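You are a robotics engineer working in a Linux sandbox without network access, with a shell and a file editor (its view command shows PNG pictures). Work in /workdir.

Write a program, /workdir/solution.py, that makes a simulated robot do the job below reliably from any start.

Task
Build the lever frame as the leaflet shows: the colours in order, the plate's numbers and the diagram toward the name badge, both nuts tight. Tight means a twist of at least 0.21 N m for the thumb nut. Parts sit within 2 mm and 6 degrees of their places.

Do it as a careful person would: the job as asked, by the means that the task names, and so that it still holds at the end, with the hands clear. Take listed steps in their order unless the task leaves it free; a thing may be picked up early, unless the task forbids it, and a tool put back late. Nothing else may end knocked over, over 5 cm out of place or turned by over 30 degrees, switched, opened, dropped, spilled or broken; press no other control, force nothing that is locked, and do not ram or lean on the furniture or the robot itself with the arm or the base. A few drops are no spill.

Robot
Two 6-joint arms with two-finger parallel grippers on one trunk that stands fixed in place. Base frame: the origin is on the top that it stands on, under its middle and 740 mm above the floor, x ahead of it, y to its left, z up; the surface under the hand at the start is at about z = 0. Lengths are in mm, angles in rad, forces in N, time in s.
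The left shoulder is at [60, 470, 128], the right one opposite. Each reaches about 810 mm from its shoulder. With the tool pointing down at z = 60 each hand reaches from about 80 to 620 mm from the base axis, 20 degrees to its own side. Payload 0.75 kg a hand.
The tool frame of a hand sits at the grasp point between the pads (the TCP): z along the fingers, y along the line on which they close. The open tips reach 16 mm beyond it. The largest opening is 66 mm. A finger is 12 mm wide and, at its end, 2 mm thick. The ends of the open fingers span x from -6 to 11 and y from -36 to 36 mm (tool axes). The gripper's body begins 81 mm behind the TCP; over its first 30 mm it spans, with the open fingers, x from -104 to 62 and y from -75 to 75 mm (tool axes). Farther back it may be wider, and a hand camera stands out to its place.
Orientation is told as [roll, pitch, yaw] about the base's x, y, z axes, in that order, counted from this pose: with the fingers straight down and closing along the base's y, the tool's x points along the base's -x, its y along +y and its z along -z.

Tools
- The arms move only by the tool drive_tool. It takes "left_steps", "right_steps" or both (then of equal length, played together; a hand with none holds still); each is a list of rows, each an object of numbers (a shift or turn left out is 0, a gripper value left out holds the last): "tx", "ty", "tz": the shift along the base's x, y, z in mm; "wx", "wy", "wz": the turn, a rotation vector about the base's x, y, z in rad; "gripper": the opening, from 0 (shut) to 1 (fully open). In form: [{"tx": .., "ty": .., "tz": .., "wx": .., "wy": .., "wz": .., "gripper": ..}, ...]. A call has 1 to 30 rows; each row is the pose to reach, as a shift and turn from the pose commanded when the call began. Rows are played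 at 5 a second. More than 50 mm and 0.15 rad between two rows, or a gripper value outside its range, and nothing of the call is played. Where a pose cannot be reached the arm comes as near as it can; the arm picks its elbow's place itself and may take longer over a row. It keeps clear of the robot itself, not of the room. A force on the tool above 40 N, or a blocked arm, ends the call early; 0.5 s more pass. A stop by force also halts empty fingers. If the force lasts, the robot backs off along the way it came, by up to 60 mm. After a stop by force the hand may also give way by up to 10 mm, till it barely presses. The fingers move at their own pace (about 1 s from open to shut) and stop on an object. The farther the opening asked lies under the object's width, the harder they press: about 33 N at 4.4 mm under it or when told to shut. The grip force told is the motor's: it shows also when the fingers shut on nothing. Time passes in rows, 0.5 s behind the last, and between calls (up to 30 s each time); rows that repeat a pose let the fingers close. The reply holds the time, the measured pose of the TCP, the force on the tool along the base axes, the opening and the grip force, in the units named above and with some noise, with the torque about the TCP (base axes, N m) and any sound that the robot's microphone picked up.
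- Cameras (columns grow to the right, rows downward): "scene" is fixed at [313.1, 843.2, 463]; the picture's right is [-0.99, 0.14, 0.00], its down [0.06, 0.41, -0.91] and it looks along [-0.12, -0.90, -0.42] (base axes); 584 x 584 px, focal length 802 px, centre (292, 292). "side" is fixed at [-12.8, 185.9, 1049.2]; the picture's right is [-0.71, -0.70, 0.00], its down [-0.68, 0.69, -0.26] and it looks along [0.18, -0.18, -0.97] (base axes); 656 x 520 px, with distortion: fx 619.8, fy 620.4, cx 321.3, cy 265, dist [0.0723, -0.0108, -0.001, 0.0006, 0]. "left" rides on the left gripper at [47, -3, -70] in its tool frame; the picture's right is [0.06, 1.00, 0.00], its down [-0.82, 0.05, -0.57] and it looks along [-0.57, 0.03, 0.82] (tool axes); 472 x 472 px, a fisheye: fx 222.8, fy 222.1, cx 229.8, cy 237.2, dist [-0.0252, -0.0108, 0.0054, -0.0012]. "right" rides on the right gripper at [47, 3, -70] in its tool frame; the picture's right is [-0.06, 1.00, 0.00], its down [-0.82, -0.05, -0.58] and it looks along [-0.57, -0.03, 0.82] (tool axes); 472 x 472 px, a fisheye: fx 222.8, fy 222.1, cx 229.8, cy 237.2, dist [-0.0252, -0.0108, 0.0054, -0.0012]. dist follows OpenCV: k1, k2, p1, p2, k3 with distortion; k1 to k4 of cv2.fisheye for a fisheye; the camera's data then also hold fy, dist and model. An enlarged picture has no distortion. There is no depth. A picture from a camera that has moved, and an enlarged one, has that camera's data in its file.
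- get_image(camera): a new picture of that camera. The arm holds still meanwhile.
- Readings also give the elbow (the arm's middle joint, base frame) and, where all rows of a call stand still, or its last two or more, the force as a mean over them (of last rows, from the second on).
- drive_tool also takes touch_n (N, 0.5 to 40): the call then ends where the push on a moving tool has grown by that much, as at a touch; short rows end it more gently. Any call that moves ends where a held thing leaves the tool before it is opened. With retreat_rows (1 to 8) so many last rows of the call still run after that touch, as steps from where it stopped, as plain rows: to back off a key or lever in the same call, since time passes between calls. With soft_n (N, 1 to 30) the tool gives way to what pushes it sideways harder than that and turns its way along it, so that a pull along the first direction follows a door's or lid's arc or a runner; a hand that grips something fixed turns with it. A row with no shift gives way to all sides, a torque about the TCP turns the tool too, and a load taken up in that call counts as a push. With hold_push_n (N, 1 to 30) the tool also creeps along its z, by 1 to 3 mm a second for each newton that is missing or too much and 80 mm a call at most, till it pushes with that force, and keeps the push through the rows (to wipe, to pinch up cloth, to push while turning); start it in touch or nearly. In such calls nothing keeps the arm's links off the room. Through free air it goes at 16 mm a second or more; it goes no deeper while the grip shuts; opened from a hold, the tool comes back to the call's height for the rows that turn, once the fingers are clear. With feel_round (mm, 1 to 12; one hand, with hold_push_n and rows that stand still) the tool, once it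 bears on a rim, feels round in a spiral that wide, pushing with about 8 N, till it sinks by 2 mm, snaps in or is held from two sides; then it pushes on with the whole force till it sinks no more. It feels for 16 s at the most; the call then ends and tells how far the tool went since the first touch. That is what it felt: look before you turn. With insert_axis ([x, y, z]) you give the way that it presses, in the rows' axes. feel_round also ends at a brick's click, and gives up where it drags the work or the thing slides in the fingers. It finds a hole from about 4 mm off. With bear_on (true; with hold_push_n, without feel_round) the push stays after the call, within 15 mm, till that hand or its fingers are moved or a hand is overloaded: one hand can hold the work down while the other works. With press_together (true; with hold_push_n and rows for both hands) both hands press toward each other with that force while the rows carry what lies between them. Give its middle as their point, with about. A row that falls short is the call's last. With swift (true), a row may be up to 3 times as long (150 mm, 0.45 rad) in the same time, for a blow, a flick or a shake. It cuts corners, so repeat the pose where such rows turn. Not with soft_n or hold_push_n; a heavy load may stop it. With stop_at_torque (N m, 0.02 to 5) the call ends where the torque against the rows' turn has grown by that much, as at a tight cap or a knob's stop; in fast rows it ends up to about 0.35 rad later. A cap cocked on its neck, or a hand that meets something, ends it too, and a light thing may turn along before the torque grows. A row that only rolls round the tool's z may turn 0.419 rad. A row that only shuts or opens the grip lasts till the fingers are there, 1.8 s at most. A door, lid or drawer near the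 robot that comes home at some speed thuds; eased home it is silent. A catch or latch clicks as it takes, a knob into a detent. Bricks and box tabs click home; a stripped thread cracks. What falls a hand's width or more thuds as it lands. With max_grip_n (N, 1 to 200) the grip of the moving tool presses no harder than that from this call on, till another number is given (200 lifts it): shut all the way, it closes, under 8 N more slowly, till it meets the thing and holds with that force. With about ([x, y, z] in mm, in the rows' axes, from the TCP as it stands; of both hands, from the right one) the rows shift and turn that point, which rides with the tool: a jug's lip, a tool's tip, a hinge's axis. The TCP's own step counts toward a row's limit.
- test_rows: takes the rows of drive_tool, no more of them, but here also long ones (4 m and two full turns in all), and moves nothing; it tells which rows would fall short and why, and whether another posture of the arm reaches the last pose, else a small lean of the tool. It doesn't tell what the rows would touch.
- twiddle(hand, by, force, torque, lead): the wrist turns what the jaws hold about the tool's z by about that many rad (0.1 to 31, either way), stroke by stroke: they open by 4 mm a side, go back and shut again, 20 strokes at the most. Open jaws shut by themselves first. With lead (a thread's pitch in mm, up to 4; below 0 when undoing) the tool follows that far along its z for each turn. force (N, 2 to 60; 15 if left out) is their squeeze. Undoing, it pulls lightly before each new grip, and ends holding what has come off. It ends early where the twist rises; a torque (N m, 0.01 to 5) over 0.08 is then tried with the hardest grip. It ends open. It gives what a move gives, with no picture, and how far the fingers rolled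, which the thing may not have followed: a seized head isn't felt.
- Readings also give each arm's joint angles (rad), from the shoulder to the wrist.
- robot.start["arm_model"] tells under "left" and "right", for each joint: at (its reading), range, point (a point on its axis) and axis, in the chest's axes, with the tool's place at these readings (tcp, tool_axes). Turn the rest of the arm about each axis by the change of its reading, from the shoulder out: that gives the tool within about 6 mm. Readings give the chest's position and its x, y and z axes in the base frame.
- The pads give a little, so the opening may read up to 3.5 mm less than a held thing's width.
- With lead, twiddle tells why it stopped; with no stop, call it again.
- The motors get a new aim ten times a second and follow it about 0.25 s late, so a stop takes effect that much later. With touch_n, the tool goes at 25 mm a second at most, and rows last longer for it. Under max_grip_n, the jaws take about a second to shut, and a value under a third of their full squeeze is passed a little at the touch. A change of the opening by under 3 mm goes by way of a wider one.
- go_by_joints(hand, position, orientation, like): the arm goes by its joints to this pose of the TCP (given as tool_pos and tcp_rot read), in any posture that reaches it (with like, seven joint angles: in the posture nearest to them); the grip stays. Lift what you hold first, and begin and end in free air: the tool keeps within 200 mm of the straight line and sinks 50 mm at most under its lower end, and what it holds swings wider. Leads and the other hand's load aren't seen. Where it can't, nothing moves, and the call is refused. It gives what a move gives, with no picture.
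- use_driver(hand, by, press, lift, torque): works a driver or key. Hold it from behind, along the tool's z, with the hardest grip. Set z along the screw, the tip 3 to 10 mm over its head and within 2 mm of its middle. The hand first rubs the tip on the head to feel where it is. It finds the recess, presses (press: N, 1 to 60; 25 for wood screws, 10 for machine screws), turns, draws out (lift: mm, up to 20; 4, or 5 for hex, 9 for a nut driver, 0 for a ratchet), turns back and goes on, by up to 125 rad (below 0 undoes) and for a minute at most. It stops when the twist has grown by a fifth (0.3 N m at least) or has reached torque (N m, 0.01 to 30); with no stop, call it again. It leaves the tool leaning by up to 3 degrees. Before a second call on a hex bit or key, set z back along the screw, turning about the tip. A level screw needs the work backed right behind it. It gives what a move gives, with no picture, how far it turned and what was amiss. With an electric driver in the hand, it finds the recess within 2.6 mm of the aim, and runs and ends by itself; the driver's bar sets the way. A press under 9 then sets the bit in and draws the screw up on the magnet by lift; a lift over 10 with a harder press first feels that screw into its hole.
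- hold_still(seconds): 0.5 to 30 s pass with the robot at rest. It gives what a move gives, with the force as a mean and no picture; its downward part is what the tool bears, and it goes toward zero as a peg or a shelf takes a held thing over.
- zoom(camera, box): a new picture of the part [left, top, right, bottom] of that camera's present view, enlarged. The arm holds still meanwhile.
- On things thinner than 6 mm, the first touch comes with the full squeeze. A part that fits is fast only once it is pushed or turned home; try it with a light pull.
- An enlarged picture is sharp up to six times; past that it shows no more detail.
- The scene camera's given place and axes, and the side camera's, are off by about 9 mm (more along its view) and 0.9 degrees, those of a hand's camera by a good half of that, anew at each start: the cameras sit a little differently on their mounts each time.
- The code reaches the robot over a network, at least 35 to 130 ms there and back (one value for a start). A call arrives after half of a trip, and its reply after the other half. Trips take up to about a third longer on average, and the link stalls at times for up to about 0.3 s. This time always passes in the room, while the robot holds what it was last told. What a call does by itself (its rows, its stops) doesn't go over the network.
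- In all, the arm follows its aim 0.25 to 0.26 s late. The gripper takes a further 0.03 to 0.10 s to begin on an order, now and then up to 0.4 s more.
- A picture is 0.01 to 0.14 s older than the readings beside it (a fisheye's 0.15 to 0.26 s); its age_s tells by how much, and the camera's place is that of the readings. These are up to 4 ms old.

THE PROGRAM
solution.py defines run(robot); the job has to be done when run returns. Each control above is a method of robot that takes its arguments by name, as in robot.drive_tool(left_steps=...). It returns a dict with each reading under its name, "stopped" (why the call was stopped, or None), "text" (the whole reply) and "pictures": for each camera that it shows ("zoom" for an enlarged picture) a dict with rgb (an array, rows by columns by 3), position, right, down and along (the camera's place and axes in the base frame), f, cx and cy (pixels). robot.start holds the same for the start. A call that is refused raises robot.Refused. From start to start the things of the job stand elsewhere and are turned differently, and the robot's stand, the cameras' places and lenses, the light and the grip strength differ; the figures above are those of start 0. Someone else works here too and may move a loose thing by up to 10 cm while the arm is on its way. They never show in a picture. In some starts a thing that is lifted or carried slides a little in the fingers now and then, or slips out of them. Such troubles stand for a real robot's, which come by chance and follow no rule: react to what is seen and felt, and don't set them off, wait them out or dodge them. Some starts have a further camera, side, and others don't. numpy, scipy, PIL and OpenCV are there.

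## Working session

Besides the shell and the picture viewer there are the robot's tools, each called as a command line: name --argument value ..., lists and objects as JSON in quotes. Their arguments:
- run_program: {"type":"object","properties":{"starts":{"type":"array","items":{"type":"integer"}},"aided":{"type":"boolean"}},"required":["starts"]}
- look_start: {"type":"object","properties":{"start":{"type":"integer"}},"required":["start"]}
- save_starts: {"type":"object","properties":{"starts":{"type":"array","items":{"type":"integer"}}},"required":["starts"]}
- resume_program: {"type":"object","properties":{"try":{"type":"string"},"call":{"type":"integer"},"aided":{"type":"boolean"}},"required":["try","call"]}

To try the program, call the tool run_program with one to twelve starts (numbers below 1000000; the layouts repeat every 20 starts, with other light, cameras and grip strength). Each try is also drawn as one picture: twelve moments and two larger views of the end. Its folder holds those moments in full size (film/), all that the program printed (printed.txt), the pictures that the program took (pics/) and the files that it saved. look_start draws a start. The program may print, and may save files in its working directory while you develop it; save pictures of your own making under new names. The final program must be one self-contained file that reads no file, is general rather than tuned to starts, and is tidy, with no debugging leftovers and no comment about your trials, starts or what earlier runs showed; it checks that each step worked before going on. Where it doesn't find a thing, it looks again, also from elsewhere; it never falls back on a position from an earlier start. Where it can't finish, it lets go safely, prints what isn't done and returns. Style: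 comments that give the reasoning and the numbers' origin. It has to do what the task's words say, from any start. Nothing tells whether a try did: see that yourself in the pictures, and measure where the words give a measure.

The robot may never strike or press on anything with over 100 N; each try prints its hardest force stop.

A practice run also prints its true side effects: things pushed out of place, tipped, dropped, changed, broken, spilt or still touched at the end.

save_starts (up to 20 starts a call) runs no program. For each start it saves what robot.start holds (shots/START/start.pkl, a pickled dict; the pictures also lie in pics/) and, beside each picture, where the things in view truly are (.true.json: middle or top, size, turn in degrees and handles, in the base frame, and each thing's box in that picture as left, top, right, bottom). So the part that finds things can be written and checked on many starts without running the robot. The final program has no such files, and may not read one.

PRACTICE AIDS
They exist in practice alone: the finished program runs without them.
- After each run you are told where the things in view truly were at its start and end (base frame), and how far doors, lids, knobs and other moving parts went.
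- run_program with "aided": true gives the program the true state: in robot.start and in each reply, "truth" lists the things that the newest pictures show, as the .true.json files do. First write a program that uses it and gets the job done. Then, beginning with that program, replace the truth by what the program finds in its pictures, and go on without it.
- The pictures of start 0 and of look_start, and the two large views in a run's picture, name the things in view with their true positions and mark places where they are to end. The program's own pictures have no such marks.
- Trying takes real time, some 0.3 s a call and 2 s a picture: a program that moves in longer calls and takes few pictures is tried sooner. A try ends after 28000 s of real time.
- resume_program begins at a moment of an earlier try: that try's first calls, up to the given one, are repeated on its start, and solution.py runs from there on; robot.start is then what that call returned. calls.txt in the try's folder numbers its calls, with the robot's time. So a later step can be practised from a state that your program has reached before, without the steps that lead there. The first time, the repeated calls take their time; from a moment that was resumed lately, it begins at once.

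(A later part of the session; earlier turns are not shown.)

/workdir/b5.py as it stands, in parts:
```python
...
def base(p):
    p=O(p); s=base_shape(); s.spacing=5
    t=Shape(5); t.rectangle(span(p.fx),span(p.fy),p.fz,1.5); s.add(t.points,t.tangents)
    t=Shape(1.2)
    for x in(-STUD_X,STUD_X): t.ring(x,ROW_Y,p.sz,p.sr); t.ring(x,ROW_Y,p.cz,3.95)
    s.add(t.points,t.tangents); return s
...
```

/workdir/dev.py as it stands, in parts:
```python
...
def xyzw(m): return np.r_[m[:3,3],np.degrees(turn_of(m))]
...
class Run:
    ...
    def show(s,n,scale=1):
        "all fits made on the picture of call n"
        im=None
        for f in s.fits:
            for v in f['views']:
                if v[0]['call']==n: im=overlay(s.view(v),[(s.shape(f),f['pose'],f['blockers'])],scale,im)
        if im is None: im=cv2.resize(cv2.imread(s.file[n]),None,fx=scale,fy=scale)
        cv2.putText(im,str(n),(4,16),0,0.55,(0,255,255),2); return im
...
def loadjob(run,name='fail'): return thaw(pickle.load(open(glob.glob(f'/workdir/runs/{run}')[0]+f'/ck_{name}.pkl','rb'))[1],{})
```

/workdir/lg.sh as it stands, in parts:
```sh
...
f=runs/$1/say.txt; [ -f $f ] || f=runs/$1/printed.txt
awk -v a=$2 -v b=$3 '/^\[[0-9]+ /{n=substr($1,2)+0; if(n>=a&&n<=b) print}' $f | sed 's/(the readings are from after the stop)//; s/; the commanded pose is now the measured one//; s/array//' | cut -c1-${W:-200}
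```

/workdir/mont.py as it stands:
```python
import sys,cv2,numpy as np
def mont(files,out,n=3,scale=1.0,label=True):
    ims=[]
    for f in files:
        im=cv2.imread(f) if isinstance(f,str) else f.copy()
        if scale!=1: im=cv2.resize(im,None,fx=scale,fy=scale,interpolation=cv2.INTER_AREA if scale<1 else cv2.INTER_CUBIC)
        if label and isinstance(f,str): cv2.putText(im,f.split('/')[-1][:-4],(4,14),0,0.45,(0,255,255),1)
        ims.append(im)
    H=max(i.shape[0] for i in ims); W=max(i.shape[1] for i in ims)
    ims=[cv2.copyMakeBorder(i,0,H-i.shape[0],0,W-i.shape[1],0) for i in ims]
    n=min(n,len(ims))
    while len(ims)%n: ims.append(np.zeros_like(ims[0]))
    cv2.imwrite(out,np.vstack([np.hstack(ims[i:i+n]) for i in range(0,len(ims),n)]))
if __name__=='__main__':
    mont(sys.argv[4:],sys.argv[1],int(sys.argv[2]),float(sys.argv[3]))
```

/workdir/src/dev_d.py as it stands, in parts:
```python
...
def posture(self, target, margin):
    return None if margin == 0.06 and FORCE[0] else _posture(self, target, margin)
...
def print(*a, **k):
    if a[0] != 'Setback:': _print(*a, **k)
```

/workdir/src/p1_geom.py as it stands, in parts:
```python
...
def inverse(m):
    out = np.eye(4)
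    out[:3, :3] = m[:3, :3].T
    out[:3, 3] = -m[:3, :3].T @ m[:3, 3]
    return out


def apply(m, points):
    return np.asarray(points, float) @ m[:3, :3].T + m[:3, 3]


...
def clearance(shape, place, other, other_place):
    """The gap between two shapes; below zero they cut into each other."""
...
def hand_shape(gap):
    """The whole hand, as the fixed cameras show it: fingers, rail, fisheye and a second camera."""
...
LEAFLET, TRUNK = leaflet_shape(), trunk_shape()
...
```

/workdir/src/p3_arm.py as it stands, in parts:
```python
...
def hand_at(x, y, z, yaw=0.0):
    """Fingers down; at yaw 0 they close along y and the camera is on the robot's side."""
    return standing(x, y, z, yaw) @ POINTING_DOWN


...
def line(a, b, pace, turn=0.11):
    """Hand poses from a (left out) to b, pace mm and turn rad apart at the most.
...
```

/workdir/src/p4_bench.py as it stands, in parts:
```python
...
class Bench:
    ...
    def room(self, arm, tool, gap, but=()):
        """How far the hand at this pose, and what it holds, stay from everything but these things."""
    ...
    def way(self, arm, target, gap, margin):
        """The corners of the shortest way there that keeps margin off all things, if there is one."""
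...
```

```bash
cd /workdir && D=0.5 python3 - <<'E'
from dev import *
r=Run('033_start14')
for n,name,k,o in r.replies:
    if 88<=n<=101 and name=='drive_tool':
        s='left'; print(n,np.round(o[s+'_tool_pos']),np.degrees(o[s+'_tcp_rot']).round(),o[s+'_finger_gap'],np.round(o[s+'_ft_force']))
for m in r.moves:
    if 89<=m['n']<=100: print(m['n'],xyzw(m['tool']).round(1),m['off'][:3].round(1))
mont([r.show(n) for n in (86,88,90)],'v/a.png',3,1)
j=loadjob('033_start14','trouble100')
p=j.levers[0].pose; print(p.round(2)); print(apply(inverse(j.base.pose),apply(p,[(0,0,0),(0,-2,55),(0,-2,121)])))
print(inverse(p)@j.left.pose)
E
```

```text
89 [332. 128. 110.] [  1. -26.   6.] 28.2 [ 2. -4. -1.]
91 [335. 129.  51.] [  1. -25.   5.] 28.2 [-1.  0.  8.]
92 [336. 126.  50.] [  1. -25.   5.] 28.5 [-3.  5.  8.]
93 [336. 126.  50.] [  1. -25.   5.] 28.5 [-3.  3.  8.]
94 [336. 126.  50.] [  1. -25.   5.] 28.8 [-4.  6. 12.]
95 [336. 125.  50.] [  2. -25.   5.] 28.3 [-2.  4. 13.]
96 [336. 125.  50.] [  2. -25.   5.] 28.3 [-0.  0. 13.]
97 [336. 125.  50.] [  2. -25.   5.] 28.4 [ 1. -2. 15.]
98 [336. 126.  50.] [  2. -25.   5.] 28.3 [ 2. -1. 13.]
99 [336. 126.  50.] [  2. -25.   5.] 28.2 [ 2. -3. 13.]
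100 [335. 126.  50.] [  2. -25.   5.] 11.7 [ 2. -2. 16.]
89 [331.  130.9 111.1  -9.9 155.8   1.7] [-3.3  1.9  0.9]
91 [333.9 132.1  52.5 -10.  156.7   2.1] [-0.7  2.4  2.3]
92 [334.8 129.7  52.1  -9.2 156.8   2.1] [ 0.2 -0.1  2. ]
93 [334.9 129.6  52.1  -9.2 156.8   2.1] [ 0.3 -0.2  2. ]
94 [335.3 128.9  52.1  -9.  156.6   2.1] [ 0.6 -0.9  1.9]
95 [335.3 128.9  52.   -9.5 156.3   2.4] [ 0.7 -0.8  1.9]
96 [335.3 128.9  52.   -9.5 156.2   2.4] [ 0.8 -0.8  1. ]
97 [335.2 128.9  52.1  -9.5 156.1   2.4] [ 0.7 -0.8  1.1]
98 [335.2 129.   52.1  -9.5 156.1   2.4] [ 0.8 -0.7  0.9]
99 [335.2 129.   52.1  -9.5 156.1   2.4] [ 0.8 -0.7  0.9]
[[  0.13  -0.37   0.92 284.12]
 [ -0.99  -0.04   0.13 122.9 ]
 [ -0.01  -0.93  -0.37  56.98]
 [  0.     0.     0.     1.  ]]
[[-64.46   4.2   56.98]
 [-64.57  56.06  38.55]
 [-64.72 117.41  14.21]]
[[ -0.01  -1.     0.     0.01]
 [  0.71  -0.01   0.71 -14.12]
 [ -0.71   0.01   0.71  49.1 ]
 [  0.     0.     0.     1.  ]]
```

View /workdir/v/a.png

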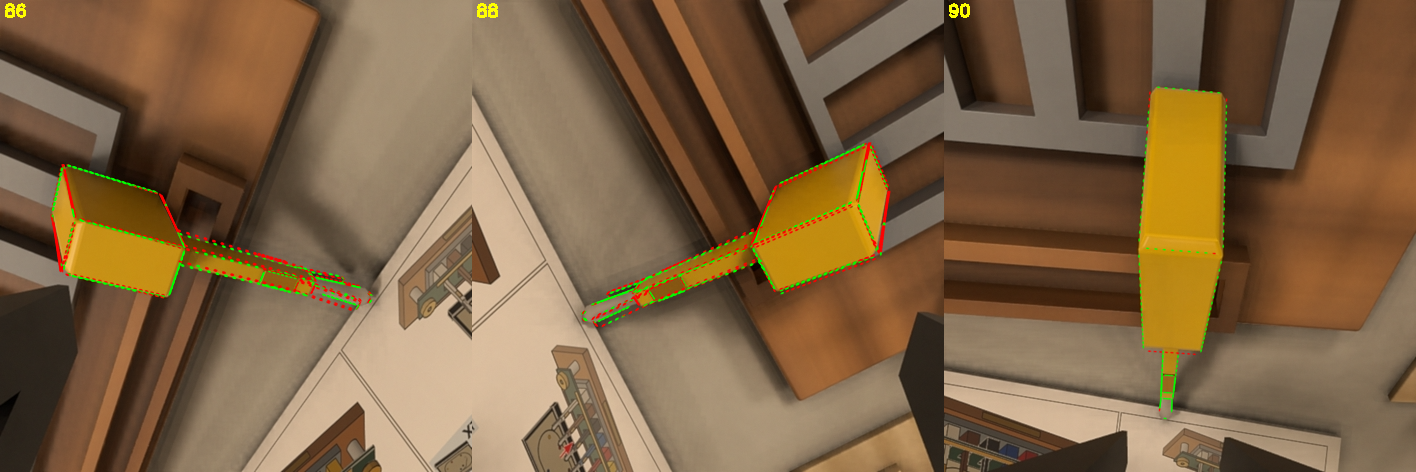

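```bash
cd /workdir && cat > ff.py <<'E'
"""ff.py RUN side from to: every drive of one hand, with force"""
from dev import *
r=Run(sys.argv[1]); s=sys.argv[2]; a,b=int(sys.argv[3]),int(sys.argv[4]); mv={m['n']:m for m in r.moves if m['side']==s}
for n,name,k,o in r.replies:
    if a<=n<=b and name=='drive_tool' and (n in mv or k or o['stopped']):
        m=mv.get(n); print(n,np.round(o[s+'_tool_pos']),np.degrees(o[s+'_tcp_rot']).round(),o[s+'_finger_gap'],'F',np.round(o[s+'_ft_force']),('true',m['tool'][:3,3].round(),'off',m['off'][:3].round(1)) if m else '',(o['stopped'] or '')[:30])
E
sed -i "s/('true',m\['tool'\]\[:3,3\].round(),'off',m\['off'\]\[:3\].round(1)) if m else ''/f\"true {m['tool'][:3,3].round()} off {m['off'][:3].round(1)}\" if m else ''/" ff.py
python3 ff.py 033_start14 right 634 653; python3 ff.py 033_start16 left 418 431;  python3 ff.py 033_start18 left 700 713; python3 -c "
from dev import *
r=Run('033_start14'); a=[r.show(n) for n in sorted(r.file) if 630<=n<=640][-2:]
r=Run('033_start16'); a+=[r.show(n) for n in sorted(r.file) if 410<=n<=427][-2:]
mont(a,'v/a.png',4,0.8)
"
```

```text
637 [ 229. -271.   63.] [-21.   1.  97.] 65.6 F [0. 0. 1.] true [ 229. -275.   62.] off [-5.  -1.7  0.5] 
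639 [ 230. -269.   34.] [-21.   1.  98.] 65.3 F [-0. -1.  6.] true [ 230. -273.   33.] off [0. 0. 0.] stopped in row 6 (right hand):
642 [ 229. -270.   34.] [-21.   1.  98.] 65.6 F [ 0.  0. -2.]  
644 [ 232. -271.  207.] [-21.   1.  96.] 65.6 F [ 0. -0. -2.] true [ 230. -274.  205.] off [0.3 0.8 0.3] 
645 [ 260. -217.  203.] [-2. -1.  2.] 65.6 F [-1. -1. -0.] true [ 258. -218.  204.] off [-0.3 -0.9 -1.2] 
650 [ 233. -270.   64.] [-21.   0.  96.] 65.6 F [1. 3. 0.] true [ 233. -274.   63.] off [ 0.2 -1.1  3.7] 
652 [ 235. -266.   34.] [-21.   0.  98.] 65.7 F [-1. -0.  5.] true [ 235. -270.   33.] off [0. 0. 0.] stopped in row 6 (right hand):
418 [154.  11.  48.] [ 10.  -1. -90.] 66.1 F [-1.  4.  0.] true [151.  14.  48.] off [0.8 2.2 1. ] 
420 [151.   9.  21.] [ 10.  -1. -90.] 66.0 F [ 0.  2. 14.] true [149.  12.  21.] off [-0.2  0.7  5. ] 
421 [151.   8.  21.] [ 10.  -1. -90.] 66.0 F [-1.  9. 12.] true [149.  11.  21.] off [-0.2  0.2  5. ] 
422 [151.   8.  22.] [ 11.  -0. -91.] 65.6 F [-1. 11. 18.] true [149.  10.  21.] off [-0.1 -0.4  5.1] 
423 [151.   8.  21.] [ 10.  -0. -92.] 65.6 F [-2. 11. 26.] true [149.  10.  21.] off [-0.1 -0.5  5. ] 
424 [151.   8.  21.] [ 10.  -1. -92.] 65.5 F [-2. 13. 32.] true [149.  10.  21.] off [-0.2 -0.4  5. ] 
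425 [151.   8.  22.] [ 11.  -1. -92.] 65.5 F [-2. 15. 35.] true [149.  10.  22.] off [-0.2 -0.4  5.1] 
426 [151.   8.  22.] [ 11.  -1. -92.] 65.6 F [1. 1. 3.] true [149.  10.  21.] off [0. 0. 0.] stopped in row 2 (left hand): 
429 [152.   3. 198.] [ 11.   0. -91.] 65.9 F [-0.  5. -1.] true [149.   5. 198.] off [ 0.  -5.6 -7.4] 
701 [150.  63.  37.] [  4.   3. -92.] 65.5 F [-1.  4.  1.] true [147.  59.  40.] off [-0.3  3.  -0.5] 
703 [150.  63.  14.] [  5.   2. -92.] 65.4 F [ 0.  0. 12.] true [147.  59.  17.] off [-0.   2.3  2.1] 
704 [150.  63.  14.] [  5.   2. -93.] 65.4 F [-0.  6.  8.] true [147.  59.  17.] off [-0.2  2.   2.1] 
705 [150.  62.  14.] [  5.   2. -94.] 65.9 F [-2. 13. 14.] true [147.  58.  17.] off [-0.1  0.9  2.2] 
706 [150.  62.  14.] [  5.   2. -94.] 65.5 F [-0.  6. 19.] true [148.  58.  17.] off [0.1 1.  2.2] 
707 [150.  62.  14.] [  5.   2. -94.] 65.5 F [ 1.  7. 24.] true [147.  58.  17.] off [-0.   1.3  2.4] 
708 [150.  62.  14.] [  5.   2. -94.] 65.8 F [-1. 19. 25.] true [147.  58.  17.] off [-0.1  1.2  2.4] 
709 [150.  62.  14.] [  5.   2. -94.] 65.8 F [-1. 15. 31.] true [147.  58.  17.] off [0.  1.2 2.4] 
710 [150.  62.  14.] [  5.   2. -93.] 65.8 F [-2. 17. 31.] true [147.  58.  17.] off [0.  1.3 2.4] 
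711 [150.  62.  14.] [  5.   2. -93.] 65.8 F [-0. 17. 36.] true [147.  58.  17.] off [-0.   1.4  2.4] 
712 [149.  63.  13.] [  5.   2. -93.] 63.2 F [-1. -1.  2.]  stopped in row 1 (left hand): 
```

View /workdir/v/a.png

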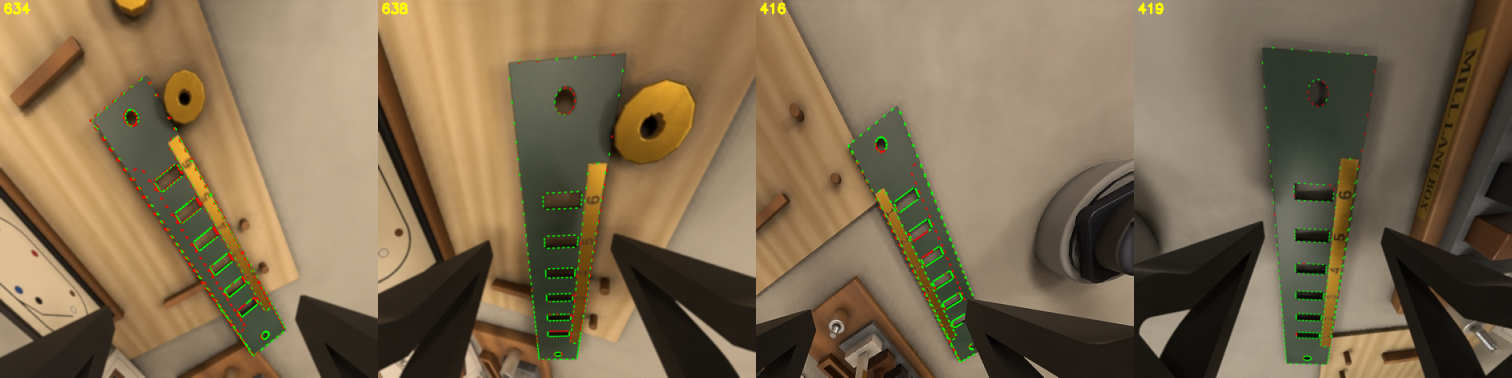

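```bash
cd /workdir && for s in 22 12 21; do echo == $s; grep -h "STEP\|DROP\|TROUBLE\|FLIP" runs/033_start$s/say.txt | sed 's/(the readings are from after the stop)//; s/; the commanded pose is now the measured one//; s/array//' | grep -B1 "DROP\|TROUBLE" | grep -v "^--" | cut -c1-200; done; python3 - <<'E'
from dev import *
j=loadjob('033_start16','trouble430'); a=j.left
print(xyzw(a.pose),a.joints, a.limits.T)
print(j.room(a,a.pose,66))
t=hand_at(290,310,225)
for p in line(a.pose,t,40,0.3): print(xyzw(p).round(), round(j.room(a,p,66)), a.posture(p,0.04))
E
```

```text
== 22
[74 90s] STEP set_lever red lever
[85 109s] DROP red lever [227. 391. 56. 3. -0. -92.]
[86 110s] TROUBLE fake slip ('thought', ([159., 384., 119., -0., 0., -90.]), 'true', [([236.0, 387.0, 67.0], -90.0, 0)], 'base', [([269.0, 44.0, 36.0], -75.0, 0)])
[229 328s] STEP set_pillar pillar
[240 347s] DROP pillar [ 201. -145. 36. 5. -3. -136.]
[241 348s] TROUBLE fake slip ('thought', ([ 183., -138., 38., -0., -1., -168.]), 'true', [([196.0, -159.0, 23.0], -105.0, 0), ([205.0, -220.0, 23.0], -90.0, 0)], 'base', [([269.0, 44.0, 36.0], -75.0, 
[310 447s] STEP set_pillar pillar
[324 471s] DROP pillar [288. -61. 93. -1. -5. -10.]
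[325 472s] TROUBLE fake slip ('thought', ([282., -67., 92., -0., 0., -16.]), 'true', [([221.0, 157.0, 35.0], -143.0, 0), ([281.0, -63.0, 45.0], -20.0, 15)], 'base', [([269.0, 44.0, 36.0], -75.0, 0)])
[380 544s] STEP set_plate plate
[394 564s] DROP plate [227. 40. 163. 4. -5. -72.]
[395 565s] TROUBLE fake slip ('thought', ([260., 43., 166., 1., 0., -76.]), 'true', [([160.0, 17.0, 3.0], -80.0, 180)], 'base', [([269.0, 44.0, 36.0], -75.0, 0)])
[499 727s] STEP set_nut nut
[525 783s] DROP nut [231. 146. 96. -3. -2. 161.]
[526 784s] TROUBLE fake slip ('thought', ([227., 146., 103., 0., -0., 164.]), 'true', [([252.0, 118.0, 65.0], -163.0, 180), ([208.0, -390.0, 13.0], 90.0, 0)], 'base', [([269.0, 44.0, 36.0], -75.0, 0)]
[603 931s] TROUBLE not found: nut ('thought', ([227., 147., 102., 0., -0., 164.]), 'true', [([252.0, 118.0, 65.0], -163.0, 180), ([208.0, -390.0, 13.0], 90.0, 0)], 'base', [([269.0, 44.0, 36.0], -75.0
[669 1048s] TROUBLE not found: nut ('thought', ([227., 147., 102., 0., -0., 164.]), 'true', [([252.0, 118.0, 65.0], -163.0, 180), ([208.0, -390.0, 13.0], 90.0, 0)], 'base', [([269.0, 44.0, 36.0], -75.
[751 1197s] TROUBLE not found: nut ('thought', ([227., 147., 102., 0., -0., 164.]), 'true', [([252.0, 118.0, 65.0], -163.0, 180), ([208.0, -390.0, 13.0], 90.0, 0)], 'base', [([269.0, 44.0, 36.0], -75.
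[754 1202s] STEP set_nut nut
[759 1206s] TROUBLE the nut is not where it was ('thought', ([ 210., -389., 6., 0., 0., -135.]), 'true', [([252.0, 118.0, 65.0], -163.0, 180), ([232.0, -329.0, 13.0], 91.0, 0)], 'base', [([269.0, 44.0
[828 1340s] TROUBLE not found: nut ('thought', ([ 229., -328., 6., 0., 0., -104.]), 'true', [([252.0, 118.0, 65.0], -163.0, 180), ([232.0, -329.0, 13.0], 91.0, 0)], 'base', [([269.0, 44.0, 36.0], -75.
[890 1451s] TROUBLE not found: nut ('thought', ([ 229., -328., 6., 0., 0., -104.]), 'true', [([252.0, 118.0, 65.0], -163.0, 180), ([232.0, -329.0, 13.0], 91.0, 0)], 'base', [([269.0, 44.0, 36.0], -75.
[944 1539s] TROUBLE not found: nut ('thought', ([ 229., -328., 6., 0., 0., -104.]), 'true', [([252.0, 118.0, 65.0], -163.0, 180), ([232.0, -329.0, 13.0], 91.0, 0)], 'base', [([269.0, 44.0, 36.0], -75.
== 12
[52 50s] STEP set_lever yellow lever
[63 72s] DROP yellow lever [324. 332. 126. -1. 0. -92.]
[64 73s] TROUBLE fake slip ('thought', ([301., 284., 155., -0., -1., -83.]), 'true', [([317.0, 329.0, 69.0], -90.0, 10)], 'base', [([292.0, 59.0, 36.0], -76.0, 0)])
[142 176s] STEP set_lever blue lever
[153 197s] DROP blue lever [194. 64. 85. -0. -1. -78.]
[154 198s] TROUBLE fake slip ('thought', ([284., 55., 58., -0., -3., -76.]), 'true', [([190.0, 93.0, 61.0], -74.0, 0)], 'base', [([292.0, 59.0, 36.0], -76.0, 0)])
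[202 256s] STEP set_lever black lever
[211 270s] DROP black lever [237. 333. 39. -1. 1. -92.]
[212 271s] TROUBLE fake slip ('thought', ([246., 330., 39., 0., 0., -90.]), 'true', [([238.0, 330.0, 67.0], -88.0, 0)], 'base', [([292.0, 59.0, 36.0], -76.0, 0)])
[228 295s] TROUBLE the left arm: stopped in row 2 (left hand): the force on the tool passed its limit at 40 N  ('thought', ([269., 28., 42., -2., -6., -77.]), 'true', [([277.0, 36.0, 92.0], -70.0, 13)
[288 376s] STEP set_lever white lever
[298 396s] DROP white lever [268. -20. 65. 0. -0. -78.]
[299 397s] TROUBLE fake slip ('thought', ([303., -30., 54., 0., -3., -76.]), 'true', [([182.0, -49.0, 61.0], -92.0, 0)], 'base', [([292.0, 59.0, 36.0], -76.0, 0)])
[390 525s] STEP set_pillar pillar
[402 543s] DROP pillar [ 223. -190. 42. -2. 1. -105.]
[403 544s] TROUBLE fake slip ('thought', ([ 250., -149., 64., -1., 0., -77.]), 'true', [([244.0, 172.0, 35.0], 132.0, 0), ([215.0, -199.0, 23.0], -84.0, 0)], 'base', [([292.0, 59.0, 36.0], -76.0, 0)])
[460 620s] STEP set_plate plate
[471 638s] DROP plate [241. 41. 164. -0. 1. -79.]
[472 639s] TROUBLE fake slip ('thought', ([244., 49., 165., 1., 0., -76.]), 'true', [([182.0, 42.0, 3.0], -72.0, 180)], 'base', [([292.0, 59.0, 36.0], -76.0, 0)])
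[605 860s] STEP set_nut nut
[617 878s] DROP nut [ 185. -187. 33. -2. 0. -129.]
[618 879s] TROUBLE fake slip ('thought', ([ 168., -49., 34., 1., 0., -142.]), 'true', [([188.0, -226.0, 13.0], 65.0, 0), ([199.0, -386.0, 13.0], 87.0, 0)], 'base', [([292.0, 59.0, 36.0], -76.0, 0)])
[675 962s] STEP set_nut nut
[688 979s] DROP nut [ 221. -319. 46. -2. 1. -94.]
[689 980s] TROUBLE fake slip ('thought', ([ 253., -230., 67., -0., 0., -65.]), 'true', [([244.0, 172.0, 72.0], -8.0, 0), ([209.0, -351.0, 13.0], 89.0, 0)], 'base', [([292.0, 59.0, 36.0], -76.0, 0)])
[737 1041s] STEP set_diagram diagram
[747 1059s] DROP diagram [332. 45. 78. -2. 6. -78.]
[748 1060s] TROUBLE fake slip ('thought', ([341., 72., 62., -1., 4., -76.]), 'true', [([302.0, 48.0, 71.0], -77.0, 15)], 'base', [([291.0, 58.0, 36.0], -76.0, 0)])
[1090 1666s] TROUBLE the diagram lies where no hand can get at it ('thought', ([283., 312., 15., -0., 134., 120.]), 'true', [([302.0, 48.0, 71.0], -77.0, 15)], 'base', [([291.0, 58.0, 36.0], -76.0, 0)
[1162 1789s] TROUBLE the diagram lies where no hand can get at it ('thought', ([ 283., 311., 11., -0., -131., -123.]), 'true', [([302.0, 48.0, 71.0], -77.0, 15)], 'base', [([291.0, 58.0, 36.0], -76.0,
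[1188 1834s] TROUBLE the diagram lies where no hand can get at it ('thought', ([ 283., 311., 6., -0., -128., -126.]), 'true', [([302.0, 48.0, 71.0], -77.0, 15)], 'base', [([291.0, 58.0, 36.0], -76.0, 
[1214 1875s] TROUBLE the diagram lies where no hand can get at it ('thought', ([312., 319., 4., 69., -69., -69.]), 'true', [([302.0, 48.0, 71.0], -77.0, 15)], 'base', [([291.0, 58.0, 36.0], -76.0, 0)]
== 21
[52 51s] STEP set_lever yellow lever
[62 69s] DROP yellow lever [321. 337. 40. 4. -2. -83.]
[63 70s] TROUBLE fake slip ('thought', ([305., 333., 40., 0., -1., -83.]), 'true', [([308.0, 337.0, 67.0], -81.0, 0)], 'base', [([297.0, 57.0, 36.0], -77.0, 0)])
[68 80s] TROUBLE the left arm: stopped in row 14 (left hand): the held thing left the tool ('thought', ([259., 113., 54., 0., -3., -77.]), 'true', [([310.0, 336.0, 134.0], -81.0, 0), ([276.0, 182.0, 2
[128 168s] DROP blue lever [325. 282. 42. 4. -2. -84.]
[129 169s] TROUBLE fake slip ('thought', ([248., 232., 9., 42., 61., -59.]), 'true', [([274.0, 182.0, 28.0], -68.0, 71)], 'base', [([297.0, 57.0, 36.0], -77.0, 0)])
[140 186s] TROUBLE the blue lever is not seen in the fingers ('thought', ([248., 232., 9., 42., 61., -59.]), 'true', [([274.0, 182.0, 28.0], -68.0, 71)], 'base', [([297.0, 57.0, 36.0], -77.0, 0)])
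[335 459s] STEP set_lever brown lever
[346 481s] DROP brown lever [246. 179. 98. 3. -5. -78.]
[347 482s] TROUBLE fake slip ('thought', ([213., 85., 110., 1., -4., -77.]), 'true', [([358.0, 251.0, 22.0], -57.0, 90)], 'base', [([296.0, 55.0, 36.0], -77.0, 0)])
[517 736s] STEP set_plate plate
[527 751s] DROP plate [ 281. -254. 61. 2. -1. -91.]
[528 752s] TROUBLE fake slip ('thought', ([ 252., -146., 130., 0., -0., -81.]), 'true', [([287.0, -284.0, 21.0], -90.0, 0)], 'base', [([296.0, 55.0, 36.0], -77.0, 0)])
[605 861s] TROUBLE the plate catches on a stud ('thought', ([275., 49., 56., -1., -1., -77.]), 'true', [([279.0, 51.0, 55.0], -77.0, 0)], 'base', [([296.0, 55.0, 36.0], -77.0, 0)])
[643 923s] STEP set_nut nut
[658 944s] DROP nut [163. 22. 23. -2. -3. 168.]
[659 945s] TROUBLE fake slip ('thought', ([165., 16., 6., -1., -1., 171.]), 'true', [([173.0, 15.0, 7.0], 37.0, 0), ([208.0, -390.0, 13.0], 90.0, 0)], 'base', [([296.0, 55.0, 36.0], -77.0, 0)])
[148.75   4.8  197.55 125.22 121.28   9.05] [ 1.45  0.39  1.14 -0.19  1.59 -0.13] [[-3.05 -1.82  0.03 -3.05 -1.83 -3.05]
 [ 3.05  1.22  3.11  3.05  2.2   3.05]]
1.453532188070895
[164.  39. 201. 115. 133.   9.] 17 [ 1.4   0.29  1.28 -0.17  1.56 -0.  ]
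[180.  73. 204. 103. 143.   8.] 39 [ 1.34  0.2   1.4  -0.15  1.55  0.12]
[196. 107. 207.  90. 153.   7.] 50 [ 1.27  0.11  1.51 -0.14  1.54  0.23]
[212. 140. 210.  77. 161.   6.] 49 [ 1.19  0.03  1.6  -0.12  1.53  0.33]
[227. 174. 213.  62. 168.   5.] 49 [ 1.1  -0.05  1.68 -0.1   1.52  0.41]
[243. 208. 216.  47. 173.   4.] 44 [ 1.   -0.12  1.75 -0.09  1.52  0.49]
[259. 242. 219.  32. 177.   3.] 36 [ 0.88 -0.18  1.8  -0.07  1.52  0.55]
[274. 276. 222.  16. 179.   1.] 48 [ 0.76 -0.23  1.84 -0.06  1.53  0.6 ]
[ 290.  310.  225.    0. -180.   -0.] 52 [ 0.62 -0.26  1.86 -0.05  1.53  0.64]
```

```bash
cd /workdir && python3 - <<'E'
from dev import *
r=Run('033_start16')
print([(n,name) for n,name,k,o in r.replies if 427<=n<=440])
j=loadjob('033_start16','trouble430'); a=j.left
class R:
    def test_rows(s,**k): return dict(text='')
for x in j.arms: x.robot=R()
print([ (p.name,p.carrier and type(p.carrier).__name__) for p in j.known], xyzw(j.right.pose))
for t in (hand_at(290,310,225),hand_at(190,-44,205),hand_at(200,-44,205,1.1)):
  for m in (15,6):
    w=j.way(a,t,66,m); print(m,w and [xyzw(p).round() for p in w])
for p in j.known: print(p.name, round(clearance(hand_shape(66),a.pose,p.shape,p.pose)),end='; ')
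print(clearance(hand_shape(66),a.pose,TRUNK,np.eye(4)))
E
```

```text
[(427, 'hold_still'), (428, 'hold_still'), (429, 'drive_tool'), (430, 'hold_still'), (431, 'hold_still'), (432, 'hold_still'), (433, 'hold_still'), (434, 'hold_still'), (435, 'hold_still'), (436, 'hold_still'), (437, 'hold_still'), (438, 'hold_still'), (439, 'hold_still'), (440, 'hold_still')]
[('base', None), ('black lever', 'Part'), ('white lever', 'Part'), ('red lever', 'Part'), ('brown lever', 'Part'), ('yellow lever', 'Part'), ('diagram', None), ('pillar', 'Part'), ('nut', None), ('nut', None), ('blue lever', 'Part'), ('pillar', 'Part'), ('plate', None)] [ 289.16 -311.33  224.46    0.12 -179.94    0.17]
15 [array([290., 310., 225.,   0., 180.,   0.])]
6 [array([290., 310., 225.,   0., 180.,   0.])]
15 [array([190., -44., 205.,   0., 180.,   0.])]
6 [array([190., -44., 205.,   0., 180.,   0.])]
15 [array([ 200.,  -44.,  205.,   94., -153.,    0.])]
6 [array([ 200.,  -44.,  205.,   94., -153.,    0.])]
base 108; black lever 57; white lever 58; red lever 57; brown lever 58; yellow lever 68; diagram 128; pillar 133; nut 265; nut 204; blue lever 57; pillar 141; plate 169; 1.453532188070895
```

```bash
cd /workdir && cp -r src src_old8 && cat ed.py mocks.sh && cat mock*.py | head -150; cat src/dev_a.py
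```

```text
def sub(f,a,b,n=1):
    f='/workdir/src/'+f; import glob; f=glob.glob(f+'*')[0] if not f.endswith('.py') else f
    s=open(f).read(); assert s.count(a)>=1,(f,a); assert n==0 or s.count(a)==n,(f,a,s.count(a)); open(f,'w').write(s.replace(a,b))
#!/bin/bash
# mocks.sh "args" "args" ... two at a time
printf '%s\n' "$@" | xargs -P2 -I{} sh -c 'OMP_NUM_THREADS=1 OPENBLAS_NUM_THREADS=1 timeout 280 python3 /workdir/mock.py {} > "/tmp/mk_{}.txt" 2>&1'
for a in "$@"; do echo "== $a"; cut -c1-200 "/tmp/mk_$a.txt" | tail -${N:-14}; done
"""Logic test without the simulator: ideal vision, a crude world. python3 mock.py START SEED [slip] [move] [-v]"""
import sys,pickle,json,glob,time,collections
import numpy as np, cv2
for f in sorted(glob.glob('/workdir/src/p[0-9]*.py')): exec(compile(open(f).read(),f,'exec'))
np.set_printoptions(precision=1,suppress=True,linewidth=170)
VERB='-v' in sys.argv; args=[a for a in sys.argv[1:] if a[0]!='-']
START,SEED=int(args[0]),int(args[1]); SLIP=float(args[2]) if len(args)>2 else 0; MOVE=float(args[3]) if len(args)>3 else 0
ONLY=args[4] if len(args)>4 else ''
rng=np.random.default_rng(SEED)
def xyzw(m): return np.r_[m[:3,3],np.degrees(turn_of(m))]
def say(*a):
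    if VERB or a[0] in('TROUBLE',): print(f'[{R.n} {R.t:.0f}]',*a,*([' < '.join(f.name+str(f.lineno) for f in __import__('traceback').extract_tb(a[1].__traceback__)[:0:-1])] if a[0]=='TROUBLE' else []))
def report(job,part=None): return ''
class Thing:
    def __init__(s,name,shape,p): s.name,s.shape,s.pose,s.holder,s.local=name,shape,p,None,None
SH={'base':BASE,'signal':LEVER,'pillar':PILLAR,'plate':PLATE,'nut':NUT,'diagram':DIAGRAM}
W=[]
for c in ['scene','side','left','right']:
    try: th=json.load(open(f'shots/{START}/pics/000_{c}.true.json'))['things']
    except FileNotFoundError: continue
    for t in th:
        sh=next((v for k,v in SH.items() if k in t['name']),None)
        if sh and not any(np.linalg.norm(w.pose[:2,3]-t['centre'][:2])<3 for w in W):
            W.append(Thing(t['name'],sh,standing(*t['centre'][:2],{BASE:0,PLATE:18}.get(sh,6),np.radians(t['yaw']))))
assert len(W)==13,len(W)
B=next(w for w in W if w.shape is BASE)
class Refused(Exception): pass
class Robot:
    Refused=Refused
    def __init__(s):
        s.start=pickle.load(open(f'shots/{START}/start.pkl','rb')); s.t=0; s.n=0; s.k={}; s.calls=collections.Counter(); s.bumps={}
        for side in('left','right'):
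            k=object.__new__(Arm); k.side=side; m,ch=s.start['arm_model'][side],np.array(s.start['chest position'])
            k.home=np.array(m['at'])[JOINTS]; k.points=np.array(m['point'])[JOINTS]+ch; k.axes=unit(np.array(m['axis'])[JOINTS]); k.limits=np.array(m['range'])[JOINTS]
            k.home_tool=from_axes(*m['tool_axes'],m['tcp']+ch); k.q=k.home.copy(); k.gap=66.; k.cmd=hand_at(*k.home_tool[:3,3]); k.qc=k.solve(k.cmd,k.q); k.bias=k.qc-k.q-DROOP*s.reach(k); k.tq=0.02
            k.pic=s.start['pictures'][side]; k.mount=inverse(k.home_tool)@camera_of(k.pic); k.nut=None; k.squeeze=200; s.k[side]=k
    def reach(s,k): return np.linalg.norm((apply(k.forward(k.q)[0],(0,0,-110))-k.points[1])[:2])/400
    def reply(s,name,dt):
        s.n+=1; s.t+=dt+0.15; s.calls[name]+=1; out=dict(stopped=None,text='',time=s.t)
        for side,k in s.k.items():
            m=k.forward(k.q)[0]; r=(m@POINTING_DOWN)[:3,:3]
            out[side+'_tool_pos']=m[:3,3]; out[side+'_tcp_rot']=[np.arctan2(r[2,1],r[2,2]),-np.arcsin(r[2,0]),np.arctan2(r[1,0],r[0,0])]
            out[side+'_joint angles']=np.insert(k.q,2,0); out[side+'_finger_gap']=k.gap; out[side+'_ft_torque']=[0,0,k.tq]
        return out
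    def hold_still(s,seconds): return s.reply('hold',seconds)
    def test_rows(s,**k): return s.reply('test',0)
    def get_image(s,camera,name=None):
        k=s.k[camera]; c=k.forward(k.q)[0]@k.mount; out=s.reply('pic',0)
        out['pictures']={name or camera:dict(k.pic,position=c[:3,3],right=c[:3,0],down=c[:3,1],along=c[:3,2])}; return out
    def zoom(s,camera,box):
        assert 0<=box[0]<box[2]<=472 and 0<=box[1]<box[3]<=472,box
        return s.get_image(camera,'zoom')
    def land(s,w,fall):
        w.holder=None; loc=inverse(B.pose)@w.pose
        if not fall:
            seats={LEVER:[standing(x,ROW_Y,18) for x in SOCKET_X],PILLAR:[standing(x,ROW_Y,18) for x in(-122,122)],NUT:[standing(x,ROW_Y,65) for x in(-122,122)],PLATE:[standing(0,ROW_Y,PLATE_Z)],DIAGRAM:[standing(0,44,18)]}[w.shape]
            for seat in seats:
                if np.linalg.norm((loc[:3,3]-seat[:3,3])*[1,1,.5])<6:
                    w.pose=B.pose@seat
                    if w.shape in ROUND_SHAPES: w.pose=level(w.pose@standing(0,0,0,yaw_of(loc)),seat[2,3])
                    elif abs(wrap(yaw_of(loc)))>0.2: print('!! WRONG WAY ROUND',w.name)
                    return
            h=heights(w.shape,w.pose).min()
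            if h>4: print('!! let go in the air',w.name,h)
            if tilt_of(w.pose)<0.15: w.pose=level(w.pose,0)
            else: w.pose=raised(w.pose,-h)
            if VERB: print('   put down',w.name,xyzw(w.pose))
            return
        rests=[np.eye(4)]+TOPPLED.get(w.shape,[pose((0,0,5),(np.pi,0,0))]*(w.shape is PLATE))*3
        for _ in range(200):
            p=standing(*(w.pose[:2,3]+rng.normal(size=2)*(30+_)),0,rng.uniform(-np.pi,np.pi) if w.shape not in(PLATE,DIAGRAM) else yaw_of(w.pose)+rng.normal()*.2)@rests[rng.integers(len(rests))]
            if all(clearance(w.shape,p,o.shape,o.pose)>1 for o in W if o is not w) and clearance(w.shape,p,LEAFLET,np.eye(4))>1: break
        w.pose=p; print(f'[{s.n}] ** dropped',w.name,xyzw(p))
    def fingers(s,k,g):
        tool=k.forward(k.q)[0]; held=next((w for w in W if w.holder is k),None)
        if g>k.gap+1 or g>60:
            k.gap=g; k.nut=None
            if held: s.land(held,False)
        elif g<k.gap-1 and not held and not k.nut:
            pts=np.array([(x,y,z) for x in(-1,3.7,8.5) for z in(4,8,11,13,15.5) for y in np.arange(-k.gap/2,k.gap/2,.25)])
            for w in W:
                if w is B: continue
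                so=w.shape.solids_at(w.pose); ins=(so[...,:3]@apply(tool,pts).T+so[...,3:]<0).all(1).any(0)
                if ins.any():
                    lo,hi=pts[ins,1].min(),pts[ins,1].max()
                    if hi-lo<g: continue
                    k.gap=hi-lo-.5
                    if w.shape is NUT and k.gap>23: k.gap=28.
                    if w.shape is PILLAR and 13<k.gap<18: k.gap=17.
                    VERB and print('   grasp',w.name,xyzw(inverse(w.pose)@tool@POINTING_DOWN),lo,hi); loc=inverse(B.pose)@w.pose
                    if w.shape is NUT and abs(abs(loc[0,3])-122)<1 and abs(loc[1,3]-ROW_Y)<1: k.nut=w; return
                    w.holder=k; w.local=inverse(tool)@w.pose; w.local[1,3]-=(lo+hi)/2; w.pose=tool@w.local; return
            k.gap=g
    def drive_tool(s,left_steps=None,right_steps=None,max_grip_n=None):
        k=s.k['left' if left_steps else 'right']; rows=left_steps or right_steps; assert 1<=len(rows)<=30; c0=k.cmd; dt=0.5
        if max_grip_n: k.squeeze=max_grip_n
        for r in rows:
            c=moved(c0,np.array([r[a] for a in('tx','ty','tz','wx','wy','wz')])); d=difference(c,k.cmd)
            assert np.linalg.norm(d[:3])<=50 and np.linalg.norm(d[3:])<=0.15,d
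            k.cmd=c; dt+=0.2; before=k.forward(k.q)[0]
            try: k.qc=k.solve(c,k.qc)
            except Trouble: print('!! unreachable row',c[:3,3])
            if (k.qc<k.limits[:,0]).any() or (k.qc>k.limits[:,1]).any(): s.bumps.setdefault((k.side,'joint limit'),(s.n,k.qc.round(2))); 
            rc=s.reach(k); aim=k.qc-k.bias-DROOP*rc; lag=FRICTION_LAG*[1,rc,1,1,1,1]
            k.q=np.clip(k.q,aim-lag,aim+lag); tool=k.forward(k.q)[0]
            if 'gripper' in r: assert 0<=r['gripper']<=1; s.fingers(k,r['gripper']*66); dt+=0.6
            k.tq=0.02 if not k.nut else k.tq
            if k.nut:
                turn=-difference(tool,before)[5]; z=k.nut.pose[2,3]-turn*4/6.283; k.nut.pose[2,3]=max(z,NUT_Z)
                if z<NUT_Z: k.tq=min(k.tq+turn*1.43,0.2 if k.squeeze<20 else .42)
            for w in W:
                if w.holder is k:
                    w.pose=tool@w.local
                    if w.shape is PLATE and k.squeeze<20:
                        pads=np.array([PAD_X,0,TIPS-2]); opts=[pose(pads,(0,a,0))@pose(-pads)@w.local for a in np.linspace(-.4,.4,81)]
                        w.local=min(opts,key=lambda m:(tool@m)[2,3]+50*max(0,-heights(PLATE,tool@m).min()-1)+np.linalg.norm((tool@m-getattr(w,'prev',w.pose))[:2,3])*.02); w.pose=w.prev=tool@w.local
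                    if ONLY in w.name and heights(w.shape,w.pose).min()>30 and np.linalg.norm(d[:3])>15 and rng.random()<SLIP: s.land(w,True); k.gap=0.3
            held=next((w for w in W if w.holder is k),None); o=s.k['right' if k.side=='left' else 'left']
            for nm,sh,p in [('hand',hand_shape(round(k.gap)),tool)]+([(held.name,held.shape,held.pose)] if held else []):
                for n2,s2,p2 in [(w.name,w.shape,w.pose) for w in W if w is not held and w is not k.nut]+[('leaflet',LEAFLET,np.eye(4)),('other hand',hand_shape(66),o.forward(o.q)[0])]:
                    if np.linalg.norm(p2[:3,3]-p[:3,3])>330 and n2!='leaflet': continue
                    fitting=nm!='hand' and(n2==B.name or 'plate' in nm and('signal' in n2 or 'pillar' in n2))
                    g=clearance(sh,p,s2,p2)
                    if g<-2.5 and not fitting: s.bumps.setdefault((k.side,nm,n2),(s.n,round(g,1)))
                if heights(sh,p).min()<-3: s.bumps.setdefault((k.side,nm,'table'),(s.n,round(heights(sh,p).min(),1)))
            if MOVE and not held and np.linalg.norm(d[:3])>20 and rng.random()<MOVE:
                free=[w for w in W if not w.holder and ONLY in w.name and w is not B and np.linalg.norm((w.pose-B.pose)[:2,3])>140]
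                if free:
                    w=min(free,key=lambda w:np.linalg.norm((w.pose-tool)[:2,3]))
                    for _ in range(50):
                        p=moved(w.pose,np.r_[rng.uniform(-70,70,2),0,0,0,rng.normal()*.2])
                        if all(clearance(w.shape,p,o.shape,o.pose)>5 for o in W if o is not w) and clearance(w.shape,p,LEAFLET,np.eye(4))>5 and clearance(w.shape,p,hand_shape(66),tool)>5: w.pose=p; print(f'[{s.n}] ** moved',w.name,xyzw(p)); break
        return s.reply('drive',dt)
R=Robot()
def fit(views,shape,guess,spread,blockers=NOTHING,pivot=(0,0,0),starts=4):
    if shape not in SH.values(): return Fit(np.eye(4),110,100,.9,np.eye(6)*1e3)
    for w in W:
        if w.shape is shape:
            p=w.pose
            if shape is PILLAR and guess[:3,2]@p[:3,2]<0: p=p@pose((0,0,PILLAR_TOP),(np.pi,0,0))
            d=difference(inverse(guess)@p,np.eye(4))
            if shape in ROUND_SHAPES:
                per=np.pi/6 if shape is NUT else 1e-3; p=p@standing(0,0,0,-(d[5]-wrap(d[5],per))); d=difference(inverse(guess)@p,np.eye(4)); d[5]=0
            d[:3]=apply(inverse(guess)@p,pivot)-pivot
            if (np.abs(d)<3.5*np.array(spread)+[.5,.5,.5,.01,.01,.01]).all():
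                n=sum(Outline(v,shape,p,blockers).weights.sum() for v in views)
                if n>=8: return Fit(p,n,.9*n,.8,np.diag([100]*3+[1e7]*3))
    return Fit(guess,100,30*(sum(Outline(v,shape,guess,blockers).weights.sum() for v in views)>=8),.2,np.eye(6))
def search(view,shape,rests,middle,half,yaws,blockers=NOTHING,most=8,possible=None):
    out=[]
def experiment(robot):
    _run(robot)
```

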